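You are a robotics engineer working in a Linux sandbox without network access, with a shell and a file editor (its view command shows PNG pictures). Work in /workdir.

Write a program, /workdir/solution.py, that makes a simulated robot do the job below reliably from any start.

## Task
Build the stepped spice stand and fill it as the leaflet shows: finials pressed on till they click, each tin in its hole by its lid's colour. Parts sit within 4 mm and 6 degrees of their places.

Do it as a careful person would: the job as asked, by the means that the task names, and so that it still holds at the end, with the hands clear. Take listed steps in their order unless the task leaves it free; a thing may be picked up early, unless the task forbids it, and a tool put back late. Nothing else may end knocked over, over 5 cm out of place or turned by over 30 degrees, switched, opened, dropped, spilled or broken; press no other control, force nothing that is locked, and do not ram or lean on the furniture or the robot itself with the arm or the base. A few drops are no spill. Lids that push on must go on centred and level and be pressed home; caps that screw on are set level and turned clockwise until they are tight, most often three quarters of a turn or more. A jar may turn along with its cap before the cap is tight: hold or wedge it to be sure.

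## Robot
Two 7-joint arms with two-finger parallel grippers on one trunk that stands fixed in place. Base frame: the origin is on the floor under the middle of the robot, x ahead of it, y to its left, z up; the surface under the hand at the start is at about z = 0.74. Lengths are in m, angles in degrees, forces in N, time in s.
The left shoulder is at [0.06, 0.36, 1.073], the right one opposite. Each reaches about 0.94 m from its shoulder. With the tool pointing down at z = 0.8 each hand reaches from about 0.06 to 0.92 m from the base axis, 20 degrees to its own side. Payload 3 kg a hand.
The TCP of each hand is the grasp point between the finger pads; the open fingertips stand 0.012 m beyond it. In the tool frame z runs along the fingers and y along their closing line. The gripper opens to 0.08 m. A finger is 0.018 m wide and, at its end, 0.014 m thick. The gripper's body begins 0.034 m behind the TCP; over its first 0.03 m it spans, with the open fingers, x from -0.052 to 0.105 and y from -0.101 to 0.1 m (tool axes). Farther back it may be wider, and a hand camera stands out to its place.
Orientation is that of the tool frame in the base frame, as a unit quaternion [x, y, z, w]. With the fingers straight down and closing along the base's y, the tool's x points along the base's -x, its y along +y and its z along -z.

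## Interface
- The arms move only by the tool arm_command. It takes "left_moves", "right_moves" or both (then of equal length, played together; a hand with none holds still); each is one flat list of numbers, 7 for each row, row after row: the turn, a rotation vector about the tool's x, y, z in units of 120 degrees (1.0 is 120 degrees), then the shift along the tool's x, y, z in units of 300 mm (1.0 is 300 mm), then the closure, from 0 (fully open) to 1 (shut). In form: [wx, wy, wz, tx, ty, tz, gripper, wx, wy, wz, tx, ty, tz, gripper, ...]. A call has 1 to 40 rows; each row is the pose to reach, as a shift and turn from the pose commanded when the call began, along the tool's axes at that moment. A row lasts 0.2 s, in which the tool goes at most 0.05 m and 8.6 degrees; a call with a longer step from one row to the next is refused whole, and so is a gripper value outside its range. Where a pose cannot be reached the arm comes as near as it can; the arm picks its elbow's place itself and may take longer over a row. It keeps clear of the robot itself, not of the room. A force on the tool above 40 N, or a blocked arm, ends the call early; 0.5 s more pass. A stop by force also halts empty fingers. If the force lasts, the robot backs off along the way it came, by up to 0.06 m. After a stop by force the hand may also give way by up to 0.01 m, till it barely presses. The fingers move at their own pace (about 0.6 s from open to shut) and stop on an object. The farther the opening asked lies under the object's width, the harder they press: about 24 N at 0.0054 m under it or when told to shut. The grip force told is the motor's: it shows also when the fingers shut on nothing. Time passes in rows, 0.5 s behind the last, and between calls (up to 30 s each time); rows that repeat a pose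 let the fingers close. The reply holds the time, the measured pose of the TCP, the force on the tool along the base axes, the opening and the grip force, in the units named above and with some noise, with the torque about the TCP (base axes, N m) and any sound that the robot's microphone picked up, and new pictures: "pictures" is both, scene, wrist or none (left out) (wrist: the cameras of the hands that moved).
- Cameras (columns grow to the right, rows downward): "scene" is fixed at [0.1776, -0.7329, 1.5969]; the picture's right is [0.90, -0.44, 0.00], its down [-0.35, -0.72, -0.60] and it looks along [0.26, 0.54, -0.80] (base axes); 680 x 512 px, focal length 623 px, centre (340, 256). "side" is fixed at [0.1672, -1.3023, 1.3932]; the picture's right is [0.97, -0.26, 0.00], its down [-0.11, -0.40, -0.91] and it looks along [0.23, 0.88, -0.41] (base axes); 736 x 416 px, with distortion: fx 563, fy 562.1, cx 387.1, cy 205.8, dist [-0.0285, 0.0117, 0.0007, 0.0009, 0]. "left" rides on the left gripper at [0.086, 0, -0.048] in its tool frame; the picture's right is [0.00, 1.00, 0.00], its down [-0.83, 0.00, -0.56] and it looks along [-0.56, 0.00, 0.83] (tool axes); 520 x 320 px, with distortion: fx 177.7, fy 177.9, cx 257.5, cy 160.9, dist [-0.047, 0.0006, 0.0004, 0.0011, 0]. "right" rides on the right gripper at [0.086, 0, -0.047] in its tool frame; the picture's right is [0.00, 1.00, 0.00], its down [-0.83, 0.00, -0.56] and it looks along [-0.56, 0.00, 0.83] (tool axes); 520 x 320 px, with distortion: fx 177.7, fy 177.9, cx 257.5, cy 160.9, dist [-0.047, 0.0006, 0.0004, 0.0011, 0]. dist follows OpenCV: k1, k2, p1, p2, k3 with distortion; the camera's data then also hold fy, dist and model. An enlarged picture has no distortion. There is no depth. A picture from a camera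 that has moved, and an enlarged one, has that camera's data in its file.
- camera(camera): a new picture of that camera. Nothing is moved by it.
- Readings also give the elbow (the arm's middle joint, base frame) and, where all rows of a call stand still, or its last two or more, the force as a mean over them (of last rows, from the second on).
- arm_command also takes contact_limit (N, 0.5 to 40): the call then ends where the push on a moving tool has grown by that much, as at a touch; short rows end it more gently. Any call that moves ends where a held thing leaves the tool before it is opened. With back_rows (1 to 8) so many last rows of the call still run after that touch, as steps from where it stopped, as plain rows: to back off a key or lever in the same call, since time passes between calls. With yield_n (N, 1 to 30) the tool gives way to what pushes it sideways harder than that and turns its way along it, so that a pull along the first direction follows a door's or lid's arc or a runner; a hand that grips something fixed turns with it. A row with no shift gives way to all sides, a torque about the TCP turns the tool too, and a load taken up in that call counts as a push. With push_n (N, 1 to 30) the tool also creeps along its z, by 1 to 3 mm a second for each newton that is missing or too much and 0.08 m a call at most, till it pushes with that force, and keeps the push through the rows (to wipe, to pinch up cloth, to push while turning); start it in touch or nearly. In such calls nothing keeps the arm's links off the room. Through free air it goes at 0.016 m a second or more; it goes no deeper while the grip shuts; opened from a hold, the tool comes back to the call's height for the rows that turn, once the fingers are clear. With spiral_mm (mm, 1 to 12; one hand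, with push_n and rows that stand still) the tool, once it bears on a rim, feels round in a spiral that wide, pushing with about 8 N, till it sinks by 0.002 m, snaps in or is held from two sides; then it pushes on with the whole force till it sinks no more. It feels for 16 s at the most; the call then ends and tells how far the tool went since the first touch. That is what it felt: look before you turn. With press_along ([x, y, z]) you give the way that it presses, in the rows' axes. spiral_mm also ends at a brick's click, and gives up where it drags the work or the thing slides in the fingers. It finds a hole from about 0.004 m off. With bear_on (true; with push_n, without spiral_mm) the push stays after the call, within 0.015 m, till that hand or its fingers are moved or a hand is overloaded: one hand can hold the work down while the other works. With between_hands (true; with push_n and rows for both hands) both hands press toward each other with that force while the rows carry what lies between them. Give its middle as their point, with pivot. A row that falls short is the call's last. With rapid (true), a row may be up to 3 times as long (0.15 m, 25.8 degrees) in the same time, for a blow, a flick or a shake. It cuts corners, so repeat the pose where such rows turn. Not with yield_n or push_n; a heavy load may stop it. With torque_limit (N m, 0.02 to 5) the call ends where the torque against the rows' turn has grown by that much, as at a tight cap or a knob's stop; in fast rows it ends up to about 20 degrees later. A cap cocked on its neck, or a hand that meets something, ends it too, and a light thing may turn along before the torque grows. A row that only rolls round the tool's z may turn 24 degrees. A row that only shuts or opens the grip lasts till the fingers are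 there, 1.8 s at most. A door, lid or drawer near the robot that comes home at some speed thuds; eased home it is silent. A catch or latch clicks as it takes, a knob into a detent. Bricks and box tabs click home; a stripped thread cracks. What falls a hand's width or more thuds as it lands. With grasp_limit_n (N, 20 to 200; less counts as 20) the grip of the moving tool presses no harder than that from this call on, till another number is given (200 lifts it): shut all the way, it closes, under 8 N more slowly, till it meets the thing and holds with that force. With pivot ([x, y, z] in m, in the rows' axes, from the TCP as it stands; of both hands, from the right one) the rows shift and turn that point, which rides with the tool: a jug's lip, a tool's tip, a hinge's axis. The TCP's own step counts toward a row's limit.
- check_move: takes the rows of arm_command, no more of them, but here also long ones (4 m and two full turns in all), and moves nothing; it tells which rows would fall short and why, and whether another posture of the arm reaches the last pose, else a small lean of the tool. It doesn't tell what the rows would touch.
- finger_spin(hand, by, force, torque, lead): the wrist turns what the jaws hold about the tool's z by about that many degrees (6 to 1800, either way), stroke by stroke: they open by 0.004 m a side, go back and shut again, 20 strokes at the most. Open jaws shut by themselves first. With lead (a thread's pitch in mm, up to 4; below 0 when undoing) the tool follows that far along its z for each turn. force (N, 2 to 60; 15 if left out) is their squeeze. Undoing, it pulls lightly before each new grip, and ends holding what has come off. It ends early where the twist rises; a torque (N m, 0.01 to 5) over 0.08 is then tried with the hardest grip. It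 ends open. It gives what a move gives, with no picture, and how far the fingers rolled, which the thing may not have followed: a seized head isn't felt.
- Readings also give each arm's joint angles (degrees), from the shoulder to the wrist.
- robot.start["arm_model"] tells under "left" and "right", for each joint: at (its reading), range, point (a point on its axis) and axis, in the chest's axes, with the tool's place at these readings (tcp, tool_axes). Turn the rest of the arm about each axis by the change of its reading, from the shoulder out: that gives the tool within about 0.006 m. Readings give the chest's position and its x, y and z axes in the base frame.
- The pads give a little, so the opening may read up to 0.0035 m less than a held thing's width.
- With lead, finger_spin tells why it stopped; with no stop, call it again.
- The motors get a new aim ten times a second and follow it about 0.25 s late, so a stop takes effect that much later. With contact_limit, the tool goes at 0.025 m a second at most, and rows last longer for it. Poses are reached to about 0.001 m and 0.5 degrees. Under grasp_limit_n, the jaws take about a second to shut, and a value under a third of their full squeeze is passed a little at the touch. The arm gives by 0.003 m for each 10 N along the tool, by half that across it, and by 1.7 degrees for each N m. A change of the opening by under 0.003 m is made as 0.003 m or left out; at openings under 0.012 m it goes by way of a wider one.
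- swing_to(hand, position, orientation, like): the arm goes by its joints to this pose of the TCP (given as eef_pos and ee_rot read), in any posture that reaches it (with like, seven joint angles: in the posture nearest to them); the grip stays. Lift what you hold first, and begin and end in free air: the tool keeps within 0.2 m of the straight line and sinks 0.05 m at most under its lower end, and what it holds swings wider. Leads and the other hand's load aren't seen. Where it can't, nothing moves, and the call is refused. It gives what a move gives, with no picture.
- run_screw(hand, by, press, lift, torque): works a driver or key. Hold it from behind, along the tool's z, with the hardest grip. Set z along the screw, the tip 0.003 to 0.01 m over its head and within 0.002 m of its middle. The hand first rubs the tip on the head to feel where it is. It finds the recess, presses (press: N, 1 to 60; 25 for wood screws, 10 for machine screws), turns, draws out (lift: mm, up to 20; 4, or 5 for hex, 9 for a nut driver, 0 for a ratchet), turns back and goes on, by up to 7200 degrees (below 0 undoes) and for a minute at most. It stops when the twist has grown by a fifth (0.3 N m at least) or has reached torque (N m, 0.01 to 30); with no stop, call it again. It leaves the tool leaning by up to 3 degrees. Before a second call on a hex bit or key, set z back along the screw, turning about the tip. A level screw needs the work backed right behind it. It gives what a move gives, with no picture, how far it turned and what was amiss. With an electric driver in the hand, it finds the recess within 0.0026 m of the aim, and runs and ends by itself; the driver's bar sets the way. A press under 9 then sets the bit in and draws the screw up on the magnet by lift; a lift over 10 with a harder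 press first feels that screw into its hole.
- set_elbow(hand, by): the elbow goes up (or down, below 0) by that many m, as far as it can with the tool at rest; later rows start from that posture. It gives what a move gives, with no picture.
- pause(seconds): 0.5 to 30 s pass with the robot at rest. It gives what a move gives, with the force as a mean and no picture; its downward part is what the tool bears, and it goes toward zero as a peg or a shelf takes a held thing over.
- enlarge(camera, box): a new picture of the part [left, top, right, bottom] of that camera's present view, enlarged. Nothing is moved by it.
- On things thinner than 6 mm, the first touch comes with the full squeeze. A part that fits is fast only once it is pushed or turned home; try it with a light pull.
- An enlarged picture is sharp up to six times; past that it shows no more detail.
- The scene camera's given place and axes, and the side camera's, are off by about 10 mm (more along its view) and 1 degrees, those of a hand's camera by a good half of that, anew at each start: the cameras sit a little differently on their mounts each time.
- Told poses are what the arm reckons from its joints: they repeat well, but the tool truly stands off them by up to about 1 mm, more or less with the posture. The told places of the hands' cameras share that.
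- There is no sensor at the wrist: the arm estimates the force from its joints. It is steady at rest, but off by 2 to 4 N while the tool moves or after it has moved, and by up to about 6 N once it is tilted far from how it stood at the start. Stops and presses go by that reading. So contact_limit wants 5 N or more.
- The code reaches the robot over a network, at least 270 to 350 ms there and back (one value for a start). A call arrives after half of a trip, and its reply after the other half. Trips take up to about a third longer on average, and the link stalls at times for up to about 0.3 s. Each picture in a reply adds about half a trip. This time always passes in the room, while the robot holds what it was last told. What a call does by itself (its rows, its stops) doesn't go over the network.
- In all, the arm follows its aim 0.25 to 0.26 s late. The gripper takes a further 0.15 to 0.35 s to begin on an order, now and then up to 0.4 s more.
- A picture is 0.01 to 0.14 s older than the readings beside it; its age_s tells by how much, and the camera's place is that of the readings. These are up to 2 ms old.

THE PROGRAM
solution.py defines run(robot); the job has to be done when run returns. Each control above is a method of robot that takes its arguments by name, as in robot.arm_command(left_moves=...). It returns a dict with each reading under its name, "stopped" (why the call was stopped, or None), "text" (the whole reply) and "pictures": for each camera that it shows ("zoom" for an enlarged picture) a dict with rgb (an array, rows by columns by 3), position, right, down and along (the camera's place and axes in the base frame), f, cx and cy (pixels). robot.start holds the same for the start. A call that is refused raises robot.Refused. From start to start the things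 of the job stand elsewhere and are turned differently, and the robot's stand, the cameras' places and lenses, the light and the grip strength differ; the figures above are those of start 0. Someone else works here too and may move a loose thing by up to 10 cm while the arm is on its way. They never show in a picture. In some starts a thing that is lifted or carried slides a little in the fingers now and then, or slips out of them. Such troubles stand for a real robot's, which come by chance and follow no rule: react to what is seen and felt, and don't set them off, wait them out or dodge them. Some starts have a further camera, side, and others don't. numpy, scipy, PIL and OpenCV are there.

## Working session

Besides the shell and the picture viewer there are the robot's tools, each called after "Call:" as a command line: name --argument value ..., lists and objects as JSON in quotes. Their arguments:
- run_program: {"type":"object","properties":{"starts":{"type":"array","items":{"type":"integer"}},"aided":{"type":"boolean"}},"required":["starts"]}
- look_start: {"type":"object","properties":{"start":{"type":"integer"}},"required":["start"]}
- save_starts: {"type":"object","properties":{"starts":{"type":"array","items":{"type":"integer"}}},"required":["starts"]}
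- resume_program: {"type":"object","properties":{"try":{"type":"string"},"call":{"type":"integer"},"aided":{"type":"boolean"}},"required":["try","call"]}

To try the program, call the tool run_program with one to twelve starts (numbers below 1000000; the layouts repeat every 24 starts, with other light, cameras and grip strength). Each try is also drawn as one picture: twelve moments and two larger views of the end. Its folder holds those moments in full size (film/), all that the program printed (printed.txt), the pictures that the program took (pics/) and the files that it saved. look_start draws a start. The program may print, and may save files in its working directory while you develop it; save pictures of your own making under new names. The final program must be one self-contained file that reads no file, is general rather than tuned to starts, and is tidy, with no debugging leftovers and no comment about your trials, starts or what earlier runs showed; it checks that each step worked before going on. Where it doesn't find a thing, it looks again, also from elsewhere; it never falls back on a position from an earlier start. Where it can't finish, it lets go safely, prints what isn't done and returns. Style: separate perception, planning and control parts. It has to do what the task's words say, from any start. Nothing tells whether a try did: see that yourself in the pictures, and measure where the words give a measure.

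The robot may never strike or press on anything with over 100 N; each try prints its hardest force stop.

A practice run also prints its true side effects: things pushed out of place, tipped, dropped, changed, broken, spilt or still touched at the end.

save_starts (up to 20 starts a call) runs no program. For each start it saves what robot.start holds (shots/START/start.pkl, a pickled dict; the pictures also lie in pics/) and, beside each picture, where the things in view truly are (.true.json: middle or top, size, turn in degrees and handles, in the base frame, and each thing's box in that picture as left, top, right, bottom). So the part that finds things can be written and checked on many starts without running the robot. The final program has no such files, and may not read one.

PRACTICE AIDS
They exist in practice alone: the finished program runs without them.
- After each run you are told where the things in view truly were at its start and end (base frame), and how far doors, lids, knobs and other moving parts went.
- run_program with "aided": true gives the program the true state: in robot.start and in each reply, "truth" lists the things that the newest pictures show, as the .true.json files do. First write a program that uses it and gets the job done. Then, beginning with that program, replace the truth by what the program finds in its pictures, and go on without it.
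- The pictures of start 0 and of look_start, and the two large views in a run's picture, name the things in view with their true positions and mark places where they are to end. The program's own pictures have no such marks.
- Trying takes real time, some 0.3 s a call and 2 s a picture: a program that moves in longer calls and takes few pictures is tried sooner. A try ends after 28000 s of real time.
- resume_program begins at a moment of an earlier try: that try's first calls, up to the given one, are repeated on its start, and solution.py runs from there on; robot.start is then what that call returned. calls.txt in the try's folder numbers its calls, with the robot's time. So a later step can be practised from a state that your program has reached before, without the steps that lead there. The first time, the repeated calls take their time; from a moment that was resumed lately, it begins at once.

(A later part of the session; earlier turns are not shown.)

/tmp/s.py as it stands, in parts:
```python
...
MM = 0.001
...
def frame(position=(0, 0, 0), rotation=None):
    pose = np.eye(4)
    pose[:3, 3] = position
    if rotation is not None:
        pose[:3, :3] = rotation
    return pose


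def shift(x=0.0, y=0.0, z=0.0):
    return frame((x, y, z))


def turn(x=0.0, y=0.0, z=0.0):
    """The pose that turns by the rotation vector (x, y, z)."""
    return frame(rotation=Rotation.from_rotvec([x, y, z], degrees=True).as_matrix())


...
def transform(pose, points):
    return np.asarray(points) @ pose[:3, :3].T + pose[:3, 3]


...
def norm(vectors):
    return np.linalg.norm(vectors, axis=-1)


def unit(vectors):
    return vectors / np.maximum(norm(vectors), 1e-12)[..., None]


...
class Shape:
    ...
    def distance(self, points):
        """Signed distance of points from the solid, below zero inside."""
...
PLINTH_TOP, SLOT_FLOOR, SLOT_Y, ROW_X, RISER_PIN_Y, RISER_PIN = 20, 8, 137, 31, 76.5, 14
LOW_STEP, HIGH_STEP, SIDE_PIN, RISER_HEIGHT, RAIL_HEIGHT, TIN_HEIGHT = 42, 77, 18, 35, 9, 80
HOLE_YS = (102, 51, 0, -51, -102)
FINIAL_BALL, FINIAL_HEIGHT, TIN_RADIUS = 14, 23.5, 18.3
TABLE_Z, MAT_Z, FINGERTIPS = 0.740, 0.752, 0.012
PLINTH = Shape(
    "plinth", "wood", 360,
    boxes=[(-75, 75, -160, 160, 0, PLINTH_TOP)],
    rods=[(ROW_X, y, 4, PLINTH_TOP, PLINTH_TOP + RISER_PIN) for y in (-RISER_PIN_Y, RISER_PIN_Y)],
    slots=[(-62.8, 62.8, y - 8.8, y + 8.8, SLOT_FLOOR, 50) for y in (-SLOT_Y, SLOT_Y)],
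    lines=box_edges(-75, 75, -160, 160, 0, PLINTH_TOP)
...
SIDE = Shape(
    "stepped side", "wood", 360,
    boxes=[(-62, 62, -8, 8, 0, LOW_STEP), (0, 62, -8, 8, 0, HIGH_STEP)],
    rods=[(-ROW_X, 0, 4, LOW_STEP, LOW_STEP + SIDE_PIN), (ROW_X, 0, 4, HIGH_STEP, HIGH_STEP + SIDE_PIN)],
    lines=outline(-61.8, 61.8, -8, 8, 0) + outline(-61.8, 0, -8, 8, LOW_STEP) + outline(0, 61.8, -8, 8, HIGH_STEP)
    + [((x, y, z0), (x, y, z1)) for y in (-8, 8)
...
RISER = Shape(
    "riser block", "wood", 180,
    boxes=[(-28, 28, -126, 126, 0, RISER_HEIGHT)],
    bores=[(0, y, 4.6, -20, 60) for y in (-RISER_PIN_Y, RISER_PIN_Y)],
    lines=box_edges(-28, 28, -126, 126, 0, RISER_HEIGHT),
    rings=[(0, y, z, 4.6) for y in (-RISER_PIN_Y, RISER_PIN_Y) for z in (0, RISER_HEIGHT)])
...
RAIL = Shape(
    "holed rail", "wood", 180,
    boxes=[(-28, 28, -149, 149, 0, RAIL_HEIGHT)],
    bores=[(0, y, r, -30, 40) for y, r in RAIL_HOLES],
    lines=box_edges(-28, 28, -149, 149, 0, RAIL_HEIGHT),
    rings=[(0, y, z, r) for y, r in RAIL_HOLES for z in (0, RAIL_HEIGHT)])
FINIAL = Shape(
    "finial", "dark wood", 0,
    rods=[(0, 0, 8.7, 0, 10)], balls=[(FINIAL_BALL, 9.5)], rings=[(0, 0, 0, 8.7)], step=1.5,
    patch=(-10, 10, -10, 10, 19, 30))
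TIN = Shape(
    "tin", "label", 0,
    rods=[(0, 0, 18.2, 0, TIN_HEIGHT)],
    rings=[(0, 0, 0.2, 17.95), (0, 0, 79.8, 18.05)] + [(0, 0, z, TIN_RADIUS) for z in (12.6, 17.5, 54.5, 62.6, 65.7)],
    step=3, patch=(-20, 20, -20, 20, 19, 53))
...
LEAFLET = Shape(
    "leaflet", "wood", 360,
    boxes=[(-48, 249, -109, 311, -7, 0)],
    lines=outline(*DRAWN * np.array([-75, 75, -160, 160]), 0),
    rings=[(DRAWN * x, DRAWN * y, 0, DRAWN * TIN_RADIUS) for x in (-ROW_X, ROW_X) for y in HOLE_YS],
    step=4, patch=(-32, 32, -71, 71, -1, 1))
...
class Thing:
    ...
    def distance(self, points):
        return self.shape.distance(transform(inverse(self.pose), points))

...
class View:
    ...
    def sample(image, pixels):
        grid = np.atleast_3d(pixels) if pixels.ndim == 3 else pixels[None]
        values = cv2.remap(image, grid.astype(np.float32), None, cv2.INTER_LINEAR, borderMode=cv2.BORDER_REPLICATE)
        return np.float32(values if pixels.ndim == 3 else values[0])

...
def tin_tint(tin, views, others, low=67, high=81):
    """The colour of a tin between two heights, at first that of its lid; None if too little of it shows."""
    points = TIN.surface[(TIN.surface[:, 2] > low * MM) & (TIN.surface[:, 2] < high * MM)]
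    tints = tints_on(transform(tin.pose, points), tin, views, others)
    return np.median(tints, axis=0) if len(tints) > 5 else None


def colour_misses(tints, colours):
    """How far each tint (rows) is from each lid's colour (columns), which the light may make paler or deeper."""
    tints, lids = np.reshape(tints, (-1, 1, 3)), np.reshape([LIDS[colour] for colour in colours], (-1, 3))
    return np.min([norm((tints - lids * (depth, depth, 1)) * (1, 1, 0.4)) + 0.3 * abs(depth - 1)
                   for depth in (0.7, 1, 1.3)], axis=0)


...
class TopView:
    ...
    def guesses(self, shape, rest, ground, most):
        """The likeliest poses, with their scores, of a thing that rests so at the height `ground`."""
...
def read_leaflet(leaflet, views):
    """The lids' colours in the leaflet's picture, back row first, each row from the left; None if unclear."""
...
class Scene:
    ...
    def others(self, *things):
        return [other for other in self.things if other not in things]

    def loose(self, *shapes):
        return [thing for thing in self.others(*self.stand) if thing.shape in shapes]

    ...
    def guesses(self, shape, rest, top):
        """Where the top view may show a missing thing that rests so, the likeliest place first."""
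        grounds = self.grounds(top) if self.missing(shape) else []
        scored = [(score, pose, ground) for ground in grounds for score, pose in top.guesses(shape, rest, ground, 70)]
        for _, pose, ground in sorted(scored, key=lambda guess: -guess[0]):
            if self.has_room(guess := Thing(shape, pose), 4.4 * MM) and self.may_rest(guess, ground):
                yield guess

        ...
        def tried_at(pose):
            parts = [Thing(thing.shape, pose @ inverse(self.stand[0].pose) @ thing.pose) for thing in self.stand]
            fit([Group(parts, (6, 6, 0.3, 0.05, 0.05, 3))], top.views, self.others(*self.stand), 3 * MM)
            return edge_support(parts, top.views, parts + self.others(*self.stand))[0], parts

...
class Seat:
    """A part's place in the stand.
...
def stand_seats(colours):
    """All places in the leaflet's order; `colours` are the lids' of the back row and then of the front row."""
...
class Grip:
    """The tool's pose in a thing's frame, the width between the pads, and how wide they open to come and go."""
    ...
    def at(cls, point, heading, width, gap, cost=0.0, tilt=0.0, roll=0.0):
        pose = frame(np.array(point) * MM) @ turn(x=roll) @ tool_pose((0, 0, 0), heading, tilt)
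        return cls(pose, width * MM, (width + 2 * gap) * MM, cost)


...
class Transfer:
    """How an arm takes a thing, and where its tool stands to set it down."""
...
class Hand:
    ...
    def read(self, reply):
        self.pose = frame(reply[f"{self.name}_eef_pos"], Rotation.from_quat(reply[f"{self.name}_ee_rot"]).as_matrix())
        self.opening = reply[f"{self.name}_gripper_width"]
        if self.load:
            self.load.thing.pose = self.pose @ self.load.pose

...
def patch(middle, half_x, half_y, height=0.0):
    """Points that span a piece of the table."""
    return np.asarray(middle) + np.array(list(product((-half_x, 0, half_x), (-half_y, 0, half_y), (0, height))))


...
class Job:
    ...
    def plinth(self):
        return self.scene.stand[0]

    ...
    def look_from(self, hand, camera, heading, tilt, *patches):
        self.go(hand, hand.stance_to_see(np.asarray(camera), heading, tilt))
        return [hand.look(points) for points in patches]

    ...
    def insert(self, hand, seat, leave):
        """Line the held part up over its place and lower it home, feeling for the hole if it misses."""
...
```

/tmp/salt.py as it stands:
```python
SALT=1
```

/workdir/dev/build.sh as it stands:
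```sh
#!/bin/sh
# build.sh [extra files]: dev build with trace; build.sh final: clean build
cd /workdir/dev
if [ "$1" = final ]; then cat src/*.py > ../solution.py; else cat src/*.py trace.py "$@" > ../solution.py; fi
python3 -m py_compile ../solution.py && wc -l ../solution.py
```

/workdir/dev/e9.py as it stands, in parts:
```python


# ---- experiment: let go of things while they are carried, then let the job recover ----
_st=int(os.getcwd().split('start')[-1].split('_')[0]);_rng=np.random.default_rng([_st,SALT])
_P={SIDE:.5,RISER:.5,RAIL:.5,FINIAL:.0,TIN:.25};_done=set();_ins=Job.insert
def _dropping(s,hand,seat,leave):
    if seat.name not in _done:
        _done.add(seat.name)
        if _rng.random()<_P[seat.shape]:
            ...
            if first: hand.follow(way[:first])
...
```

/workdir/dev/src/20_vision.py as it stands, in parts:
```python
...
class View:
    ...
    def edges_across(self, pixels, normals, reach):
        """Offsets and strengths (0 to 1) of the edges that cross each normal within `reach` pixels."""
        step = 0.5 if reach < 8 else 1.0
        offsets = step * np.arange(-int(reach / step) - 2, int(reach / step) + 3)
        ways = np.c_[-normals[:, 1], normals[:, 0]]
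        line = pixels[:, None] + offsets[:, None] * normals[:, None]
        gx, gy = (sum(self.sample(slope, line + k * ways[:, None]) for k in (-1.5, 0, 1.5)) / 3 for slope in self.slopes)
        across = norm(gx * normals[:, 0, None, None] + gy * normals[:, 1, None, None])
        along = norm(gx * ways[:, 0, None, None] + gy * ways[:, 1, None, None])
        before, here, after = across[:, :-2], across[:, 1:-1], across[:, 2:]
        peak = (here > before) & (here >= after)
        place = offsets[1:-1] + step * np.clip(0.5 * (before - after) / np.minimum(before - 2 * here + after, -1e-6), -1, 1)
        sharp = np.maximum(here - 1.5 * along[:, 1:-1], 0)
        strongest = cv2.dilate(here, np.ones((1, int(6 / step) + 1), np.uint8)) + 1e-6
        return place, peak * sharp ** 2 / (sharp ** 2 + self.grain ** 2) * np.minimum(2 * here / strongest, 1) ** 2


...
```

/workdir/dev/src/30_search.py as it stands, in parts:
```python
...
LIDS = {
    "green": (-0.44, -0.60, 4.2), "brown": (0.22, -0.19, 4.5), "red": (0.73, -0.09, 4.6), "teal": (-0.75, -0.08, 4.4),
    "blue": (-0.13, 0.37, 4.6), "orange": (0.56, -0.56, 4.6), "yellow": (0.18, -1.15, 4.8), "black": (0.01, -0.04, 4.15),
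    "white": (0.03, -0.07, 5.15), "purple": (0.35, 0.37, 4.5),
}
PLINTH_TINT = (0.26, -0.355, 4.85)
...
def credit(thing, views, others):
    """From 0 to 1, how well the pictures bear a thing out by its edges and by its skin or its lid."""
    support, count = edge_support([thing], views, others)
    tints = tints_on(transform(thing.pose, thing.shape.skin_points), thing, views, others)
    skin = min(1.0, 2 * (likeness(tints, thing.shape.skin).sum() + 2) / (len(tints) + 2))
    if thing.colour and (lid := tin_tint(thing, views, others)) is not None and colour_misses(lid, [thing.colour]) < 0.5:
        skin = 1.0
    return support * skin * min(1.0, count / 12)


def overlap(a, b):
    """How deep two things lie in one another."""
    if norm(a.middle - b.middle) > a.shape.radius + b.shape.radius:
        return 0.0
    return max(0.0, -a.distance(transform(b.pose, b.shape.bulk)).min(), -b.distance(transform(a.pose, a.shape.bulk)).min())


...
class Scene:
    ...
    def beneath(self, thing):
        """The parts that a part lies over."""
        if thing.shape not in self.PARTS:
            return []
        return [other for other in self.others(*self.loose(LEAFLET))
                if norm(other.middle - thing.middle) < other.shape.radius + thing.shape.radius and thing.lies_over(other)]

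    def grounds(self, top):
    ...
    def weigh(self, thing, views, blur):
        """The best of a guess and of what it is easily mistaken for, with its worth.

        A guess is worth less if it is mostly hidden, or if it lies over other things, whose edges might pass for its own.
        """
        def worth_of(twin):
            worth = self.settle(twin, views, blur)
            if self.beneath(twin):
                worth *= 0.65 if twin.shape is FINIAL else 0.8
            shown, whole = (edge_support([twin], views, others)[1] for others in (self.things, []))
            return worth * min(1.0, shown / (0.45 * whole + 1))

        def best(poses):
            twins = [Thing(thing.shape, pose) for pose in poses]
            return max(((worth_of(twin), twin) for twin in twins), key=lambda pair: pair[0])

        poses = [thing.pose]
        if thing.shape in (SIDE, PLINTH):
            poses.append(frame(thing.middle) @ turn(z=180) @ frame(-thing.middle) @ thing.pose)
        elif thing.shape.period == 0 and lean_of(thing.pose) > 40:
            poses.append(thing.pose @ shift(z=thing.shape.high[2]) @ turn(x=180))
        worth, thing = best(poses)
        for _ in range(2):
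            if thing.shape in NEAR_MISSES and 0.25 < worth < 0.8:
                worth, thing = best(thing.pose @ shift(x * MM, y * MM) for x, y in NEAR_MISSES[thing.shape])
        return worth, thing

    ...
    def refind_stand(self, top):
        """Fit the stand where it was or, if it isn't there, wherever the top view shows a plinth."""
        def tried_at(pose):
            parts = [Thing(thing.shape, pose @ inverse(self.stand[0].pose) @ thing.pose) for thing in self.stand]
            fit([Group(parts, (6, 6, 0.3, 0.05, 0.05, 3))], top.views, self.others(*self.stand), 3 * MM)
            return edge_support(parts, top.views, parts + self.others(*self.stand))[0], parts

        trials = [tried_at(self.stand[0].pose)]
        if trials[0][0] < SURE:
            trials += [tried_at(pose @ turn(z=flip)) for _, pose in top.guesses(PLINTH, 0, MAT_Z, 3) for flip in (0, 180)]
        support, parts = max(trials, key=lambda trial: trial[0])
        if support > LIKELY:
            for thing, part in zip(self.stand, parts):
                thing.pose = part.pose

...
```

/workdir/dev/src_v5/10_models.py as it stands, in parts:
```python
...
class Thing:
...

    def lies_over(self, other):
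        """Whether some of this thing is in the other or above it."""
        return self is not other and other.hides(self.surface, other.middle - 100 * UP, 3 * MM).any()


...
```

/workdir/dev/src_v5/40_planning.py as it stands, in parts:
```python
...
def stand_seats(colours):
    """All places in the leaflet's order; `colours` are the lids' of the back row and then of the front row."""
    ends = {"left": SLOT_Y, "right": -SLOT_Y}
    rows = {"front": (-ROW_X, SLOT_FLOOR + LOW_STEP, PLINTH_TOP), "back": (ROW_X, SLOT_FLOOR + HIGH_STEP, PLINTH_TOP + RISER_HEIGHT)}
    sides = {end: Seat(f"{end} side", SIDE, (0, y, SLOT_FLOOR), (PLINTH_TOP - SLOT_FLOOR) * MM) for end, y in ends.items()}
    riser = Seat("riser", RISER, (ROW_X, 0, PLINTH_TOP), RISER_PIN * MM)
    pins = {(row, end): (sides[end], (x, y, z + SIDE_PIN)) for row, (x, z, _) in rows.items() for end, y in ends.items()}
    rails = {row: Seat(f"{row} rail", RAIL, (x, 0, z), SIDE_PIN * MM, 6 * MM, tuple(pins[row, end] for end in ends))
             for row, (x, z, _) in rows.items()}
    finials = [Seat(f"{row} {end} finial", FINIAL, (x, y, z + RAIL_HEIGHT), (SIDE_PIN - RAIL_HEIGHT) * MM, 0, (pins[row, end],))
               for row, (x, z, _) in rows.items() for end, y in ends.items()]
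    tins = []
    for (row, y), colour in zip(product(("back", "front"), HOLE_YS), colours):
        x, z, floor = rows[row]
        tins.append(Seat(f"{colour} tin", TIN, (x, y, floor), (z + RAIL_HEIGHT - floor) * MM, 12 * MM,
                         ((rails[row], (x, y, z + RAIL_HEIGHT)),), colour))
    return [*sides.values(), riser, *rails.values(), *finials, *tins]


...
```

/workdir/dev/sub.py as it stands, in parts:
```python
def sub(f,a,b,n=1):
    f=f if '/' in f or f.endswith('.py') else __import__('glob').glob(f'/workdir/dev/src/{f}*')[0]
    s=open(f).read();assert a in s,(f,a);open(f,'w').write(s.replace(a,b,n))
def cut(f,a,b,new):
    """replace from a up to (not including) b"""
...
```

```bash
cd /workdir/dev; export OMP_NUM_THREADS=1; cat > /tmp/e.py <<'E'
import sys; sys.path.insert(0,'/workdir/dev')
from sub import *
sub('20','''        gx, gy = (sum(self.sample(slope, line + k * ways[:, None]) for k in (-1.5, 0, 1.5)) / 3 for slope in self.slopes)
''','''        lines = [line + k * ways[:, None] for k in (-1.5, 0, 1.5)]
        gx, gy = (sum(self.sample(slope, line) for line in lines) / 3 for slope in self.slopes)
''')
sub('20','''        place = offsets[1:-1] + step * np.clip(0.5 * (before - after) / np.minimum(before - 2 * here + after, -1e-6), -1, 1)
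''','''        bend = np.minimum(before - 2 * here + after, -1e-6)
        place = offsets[1:-1] + step * np.clip(0.5 * (before - after) / bend, -1, 1)
''')
sub('30','''    "green": (-0.44, -0.60, 4.2), "brown": (0.22, -0.19, 4.5), "red": (0.73, -0.09, 4.6), "teal": (-0.75, -0.08, 4.4),
    "blue": (-0.13, 0.37, 4.6), "orange": (0.56, -0.56, 4.6), "yellow": (0.18, -1.15, 4.8), "black": (0.01, -0.04, 4.15),
    "white": (0.03, -0.07, 5.15), "purple": (0.35, 0.37, 4.5),
''','''    "black": (0.01, -0.04, 4.15), "blue": (-0.13, 0.37, 4.6), "brown": (0.22, -0.19, 4.5), "green": (-0.44, -0.6, 4.2),
    "orange": (0.56, -0.56, 4.6), "purple": (0.35, 0.37, 4.5), "red": (0.73, -0.09, 4.6), "teal": (-0.75, -0.08, 4.4),
    "white": (0.03, -0.07, 5.15), "yellow": (0.18, -1.15, 4.8),
''')
sub('30','''    if thing.colour and (lid := tin_tint(thing, views, others)) is not None and colour_misses(lid, [thing.colour]) < 0.5:
''','''    lid = tin_tint(thing, views, others) if thing.colour else None
    if lid is not None and colour_misses(lid, [thing.colour]) < 0.5:
''')
sub('30','''    return max(0.0, -a.distance(transform(b.pose, b.shape.bulk)).min(), -b.distance(transform(a.pose, a.shape.bulk)).min())
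''','''    gaps = (one.distance(transform(other.pose, other.shape.bulk)).min() for one, other in ((a, b), (b, a)))
    return max(0.0, -min(gaps))
''')
sub('30','''        return [other for other in self.others(*self.loose(LEAFLET))
                if norm(other.middle - thing.middle) < other.shape.radius + thing.shape.radius and thing.lies_over(other)]
''','''        return [other for other in self.others(*self.loose(LEAFLET)) if thing.near(other) and thing.lies_over(other)]
''')
sub('30','''    if norm(a.middle - b.middle) > a.shape.radius + b.shape.radius:
''','''    if not a.near(b):
''')
sub('10','''    def lies_over(self, other):''','''    def near(self, other):
        """Whether the two are close enough that they might touch."""
        return norm(self.middle - other.middle) < self.shape.radius + other.shape.radius

    def lies_over(self, other):''')
sub('30','''        A guess is worth less if it is mostly hidden, or if it lies over other things, whose edges might pass for its own.
''','''        A guess is worth less if it is mostly hidden, or lies over other things, whose edges might pass for its own.
''')
sub('30','''            trials += [tried_at(pose @ turn(z=flip)) for _, pose in top.guesses(PLINTH, 0, MAT_Z, 3) for flip in (0, 180)]
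''','''            guesses = top.guesses(PLINTH, 0, MAT_Z, 3)
            trials += [tried_at(pose @ turn(z=flip)) for _, pose in guesses for flip in (0, 180)]
''')
cut('40','''    ends = {"left": SLOT_Y''','''    return [*sides.values()''','''    ends = {"left": SLOT_Y, "right": -SLOT_Y}
    rows = {"front": (-ROW_X, SLOT_FLOOR + LOW_STEP), "back": (ROW_X, SLOT_FLOOR + HIGH_STEP)}
    floors = {"front": PLINTH_TOP, "back": PLINTH_TOP + RISER_HEIGHT}
    sides = {end: Seat(f"{end} side", SIDE, (0, y, SLOT_FLOOR), PLINTH_TOP - SLOT_FLOOR) for end, y in ends.items()}
    riser = Seat("riser", RISER, (ROW_X, 0, PLINTH_TOP), RISER_PIN)
    rails, finials, tins = {}, [], []
    for row, (x, z) in rows.items():
        pins = {end: (sides[end], (x, y, z + SIDE_PIN)) for end, y in ends.items()}
        rails[row] = Seat(f"{row} rail", RAIL, (x, 0, z), SIDE_PIN, 6, tuple(pins.values()))
        finials += [Seat(f"{row} {end} finial", FINIAL, (x, y, z + RAIL_HEIGHT), SIDE_PIN - RAIL_HEIGHT, 0, (pins[end],))
                    for end, y in ends.items()]
    for (row, y), colour in zip(product(("back", "front"), HOLE_YS), colours):
        x, z = rows[row]
        hole, depth = (rails[row], (x, y, z + RAIL_HEIGHT)), z + RAIL_HEIGHT - floors[row]
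        tins.append(Seat(f"{colour} tin", TIN, (x, y, floors[row]), depth, 12, (hole,), colour))
''')
E
cat sub.py; grep -n "\.entry\|\.fall\|\.point\b" src/*.py *.py | cut -c1-150
```

```text
def sub(f,a,b,n=1):
    f=f if '/' in f or f.endswith('.py') else __import__('glob').glob(f'/workdir/dev/src/{f}*')[0]
    s=open(f).read();assert a in s,(f,a);open(f,'w').write(s.replace(a,b,n))
def cut(f,a,b,new):
    """replace from a up to (not including) b"""
    f=f if '/' in f or f.endswith('.py') else __import__('glob').glob(f'/workdir/dev/src/{f}*')[0]
    s=open(f).read();i=s.index(a);j=s.index(b,i) if b else len(s);open(f,'w').write(s[:i]+new+s[j:])
src/40_planning.py:25:        return frame(np.array(self.point) * MM)
src/40_planning.py:314:        return self.transfer([seat.goal(self.scene.stand[0])], self.seating, seat.fall)
src/40_planning.py:326:        onward = able(self.seating, [seat.goal(self.scene.stand[0])], seat.fall)
src/60_job.py:207:        rest = rest if rest > 1.5 * MM and seat.fall else 0.0
src/60_job.py:208:        overview = 90 * MM if seat.shape is RISER else seat.entry + 25 * MM
src/60_job.py:212:            hand.travel([tool_at(seat.entry + 5 * MM)], 15 * MM)
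src/60_job.py:215:            hand.creep([tool_at(seat.entry + 2 * MM), end], 2.5 * MM, 7)
src/60_job.py:218:                if rest + 4 * MM < height() < seat.entry - 3 * MM:
e7.py:10:        end=shift(z=seat.entry+25*MM)@leave;C=Clearance(s.scene,hand.load.thing)
e9.py:10:            end=shift(z=seat.entry+25*MM if seat.shape is not RISER else .09)@leave;C=Clearance(s.scene,hand.load.thing)
t10.py:10:        p=plan_transfer(S,arms,t,g,seat.fall)
t10.py:16:            t.pose=sp;p=plan_transfer(S,arms,t,g,seat.fall)
```

```bash
cd /workdir/dev; export OMP_NUM_THREADS=1; python3 - <<'E'
s=open('/tmp/e.py').read()
i=s.index("cut('40','''    ends =")
s=s[:i]+r'''
cut('40',"""    ends = {"left": SLOT_Y""","""    return [*sides.values()""","""    ends = {"left": SLOT_Y, "right": -SLOT_Y}
    rows = {"front": (-ROW_X, SLOT_FLOOR + LOW_STEP), "back": (ROW_X, SLOT_FLOOR + HIGH_STEP)}
    floors = {"front": PLINTH_TOP, "back": PLINTH_TOP + RISER_HEIGHT}
    slot_depth, pin_left = (PLINTH_TOP - SLOT_FLOOR) * MM, (SIDE_PIN - RAIL_HEIGHT) * MM
    sides = {end: Seat(f"{end} side", SIDE, (0, y, SLOT_FLOOR), slot_depth) for end, y in ends.items()}
    riser = Seat("riser", RISER, (ROW_X, 0, PLINTH_TOP), RISER_PIN * MM)
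    rails, finials, tins = {}, [], []
    for row, (x, z) in rows.items():
        pins = {end: (sides[end], (x, y, z + SIDE_PIN)) for end, y in ends.items()}
        rails[row] = Seat(f"{row} rail", RAIL, (x, 0, z), SIDE_PIN * MM, 6 * MM, tuple(pins.values()))
        finials += [Seat(f"{row} {end} finial", FINIAL, (x, y, z + RAIL_HEIGHT), pin_left, guides=(pins[end],))
                    for end, y in ends.items()]
    for (row, y), colour in zip(product(("back", "front"), HOLE_YS), colours):
        x, z = rows[row]
        hole, depth = (rails[row], (x, y, z + RAIL_HEIGHT)), (z + RAIL_HEIGHT - floors[row]) * MM
        tins.append(Seat(f"{colour} tin", TIN, (x, y, floors[row]), depth, 12 * MM, (hole,), colour))
""")
cut('40',"# A rail is taken through two","RELEASE_GAP =","""BOTH = (1, -1)
GRIPS = {
    SIDE: [
        # from above, by the high step's faces or by its ends
        Grip.at((12, 0, 66), 0, 16, 6), Grip.at((12, 0, 66), 180, 16, 6, 1),
        *(Grip.at((31, 0, 66), 90 * way, 62, 6, 3) for way in BOTH),
        # at a slant, to stand it up when it lies
        *(Grip.at((31, -10 * way, 58), 90 * way, 62, 6, 2, -45) for way in BOTH),
        # across the high or the low step, to shift it as it lies
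        *(Grip.at((31, -6 * way, 54), 90 * way * flip, 62, 6, 2, -90 * flip) for way in BOTH for flip in BOTH),
        *(Grip.at((x, -6 * way, 21), heading, 42, 6, 3, 0, 90 * way)
          for x in (-13, -49) for way in BOTH for heading in (0, 180)),
    ],
    RISER: [
        # across its middle or, when it has fallen, wherever there is room
        Grip.at((0, 0, 23), 90, 56, 7),
        *(Grip.at((0, y, 29), 90, 56, 6, 2 + abs(y) / 15, tilt)
          for y in (-60, -30, 0, 30, 60) for tilt in (-35, -10, 10, 35)),
    ],
    # through two of its holes
    RAIL: [Grip.at((0, y, 14.2), 0, 66, 6, abs(y) / 25) for y in (0, -51, 51)],
    FINIAL: [
        # by its ball: from above, at a slant, or as it lies
        Grip.at((0, 0, FINIAL_BALL + 3), 0, 18.9, 6), Grip.at((-6.5, 0, FINIAL_BALL + 3), 0, 18.9, 6, 2, -45),
        *(Grip.at((0, 0, FINIAL_BALL + 4), 0, 18.9, 6, 3, tilt) for tilt in (-25, 30)),
        *(Grip.at((-4 * flip, 0, FINIAL_BALL), 0, 18.9, 5, 2, -90 * flip) for flip in BOTH),
    ],
    TIN: [
        # from above, at a slant to stand it up, or as it lies
        *(Grip.at((0, 0, z), 0, 36.6, 6, cost) for z, cost in ((59, 0), (68, 0.3), (77, 0.8))),
        *(Grip.at((x, 0, 65), 0, 36.6, 6, 2 - x / 9, -45) for x in (0, -9)),
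        *(Grip.at((-6.5 * flip, 0, z), 0, 36.6, 5, 2 + abs(z - 40) / 30, -90 * flip)
          for z in (40, 14, 66, 4, 76) for flip in BOTH),
    ],
}
""")
sub('40',"""    OVER_STAND = (0.1, 0.185)  # half the area from which a round thing might fall on the stand and bounce off the table
""","""    OVER_STAND = (0.1, 0.185)  # half the area in which a round thing, if it fell, would bounce off the stand
""")
sub('40',"""        self.scene = scene
        self.clouds = [(cloud, cloud.min(axis=0), cloud.max(axis=0)) for cloud in (thing.surface for thing in scene.others(*apart))]
""","""        clouds = (thing.surface for thing in scene.others(*apart))
        self.scene, self.clouds = scene, [(cloud, cloud.min(axis=0), cloud.max(axis=0)) for cloud in clouds]
""")
sub('40',"""        clouds = [cloud[cloud[:, 2] > low[2]] for cloud, start, end in self.clouds if (start < high).all() and (end > low).all()]
""","""        clouds = [cloud[cloud[:, 2] > low[2]] for cloud, start, end in self.clouds
                  if (start < high).all() and (end > low).all()]
""")
sub('40',"""        poses = [frame((*transform(plinth, (*stop, 0))[:2], height), straight[int(len(straight) * done / along[-1])][:3, :3])
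                 for stop, done in zip(stops[1:-1], along)]
""","""        turns = [straight[int(len(straight) * done / along[-1])][:3, :3] for done in along[:len(stops) - 2]]
        poses = [frame((*transform(plinth, (*stop, 0))[:2], height), axes) for stop, axes in zip(stops[1:], turns)]
""")
sub('40',"""        floors = [(scene.mat.pose, scene.mat.shape.high[:2]), (plinth.pose @ shift(z=PLINTH_TOP * MM), (0.075, 0.125))]
""","""        floors = [(scene.mat.pose, scene.mat.shape.high[:2])] if scene.mat else []
        floors.append((plinth.pose @ shift(z=PLINTH_TOP * MM), (0.075, 0.125)))
""")
sub('40',"""        return [spots[k] for k in np.unique(np.linspace(0, 1, 90, endpoint=False) ** 2 * len(spots) // 1).astype(int)] if spots else []
""","""        ranks = {len(spots) * k ** 2 // 90 ** 2 for k in range(90)}
        return [spot for rank, spot in enumerate(spots) if rank in ranks]
""")
sub('40',"""            plans.append(Transfer(cost + abs(tilt) / 10 + abs(touch[:3, 0] @ across), arm, thing, None, touch, stroke @ touch))
""","""            cost += abs(tilt) / 10 + abs(touch[:3, 0] @ across)
            plans.append(Transfer(cost, arm, thing, None, touch, stroke @ touch))
""")
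sub('50',"""        pixels = unit(slopes) * r * (1 + k1 * r ** 2 + k2 * r ** 4) * self.lens["f"] + (self.lens["cx"], self.lens["cy"])
""","""        bent = unit(slopes) * r * (1 + k1 * r ** 2 + k2 * r ** 4)
        pixels = bent * self.lens["f"] + (self.lens["cx"], self.lens["cy"])
""")
sub('50',"""    \"\"\"A held thing, its pose in the tool frame, its width between the pads, and the pose it was taken from.\"\"\"
""","""    \"\"\"A held thing, its pose in the tool frame, its width between the pads, and the pose it was taken from.

    clings: it has stayed on a finger when the hand opened.
    \"\"\"
""")
sub('60',"""        return max(self.hands.values(), key=lambda hand: bool(hand.load) + hand.arm.side * point[1] + 0.2 * (hand.name in self.out))
""","""        return max(self.hands.values(),
                   key=lambda hand: bool(hand.load) + hand.arm.side * point[1] + 0.2 * (hand.name in self.out))
""")
sub('60',"""                for colours in filter(None, (read_leaflet(leaflet, views) for leaflet in self.scene.loose(LEAFLET))):
                    self.seats = stand_seats(colours)
                    return
""","""            for leaflet in self.scene.loose(LEAFLET):
                if colours := read_leaflet(leaflet, views):
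                    self.seats = stand_seats(colours)
                    return
""")
sub('60',"""            views += self.look_from(hand, middle + (0.12, y, 0.36), 0, 8, patch(middle + (0.35, y, 0), 0.07, 0.24, 0.08))
""","""            behind = patch(middle + (0.35, y, 0), 0.07, 0.24, 0.08)
            views += self.look_from(hand, middle + (0.12, y, 0.36), 0, 8, behind)
""")
sub('60',"""        return 1.0 * (arm.name not in self.out) + sum(0.3 + 0.4 * (used is grip) for by, used in self.tried if by is arm)
""","""        parked = arm.name not in self.out
        return parked + sum(0.3 + 0.4 * (used is grip) for by, used in self.tried if by is arm)
""")
'''
open('/tmp/e.py','w').write(s)
E
python3 /tmp/e.py; awk 'length>120{print FILENAME":"FNR": "$0}' src/*.py; cat > /tmp/cmp.py <<'E'
import glob,numpy as np
def load(d):
    g={'__name__':'__main__'};exec(''.join(open(f).read() for f in sorted(glob.glob(d+'/*.py'))),g);return g
a,b=load('/workdir/dev/src'),load('/workdir/dev/src_v5');C=list('abcdefghij')
for x,y in zip(a['stand_seats'](C),b['stand_seats'](C),strict=True):
    assert (x.name,x.point,x.entry,x.fall,x.colour,[(s.name,p) for s,p in x.guides])==(y.name,y.point,y.entry,y.fall,y.colour,[(s.name,p) for s,p in y.guides]),x.name
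for G,H in zip(a['GRIPS'].values(),b['GRIPS'].values(),strict=True):
    for x,y in zip(G,H,strict=True): assert np.allclose(x.pose,y.pose) and (x.width,x.wide,x.cost)==(y.width,y.wide,y.cost)
print('same')
E
python3 /tmp/cmp.py
```

```text
same
```

```bash
cd /workdir/dev; sed -i 's/FINIAL:.0,TIN:.25/FINIAL:.2,TIN:.15/; s/SIDE:.5,RISER:.5,RAIL:.5/SIDE:.3,RISER:.3,RAIL:.3/' e9.py; echo "SALT=3" > /tmp/salt.py; ./build.sh /tmp/salt.py e9.py
```

```text
2101 ../solution.py
```

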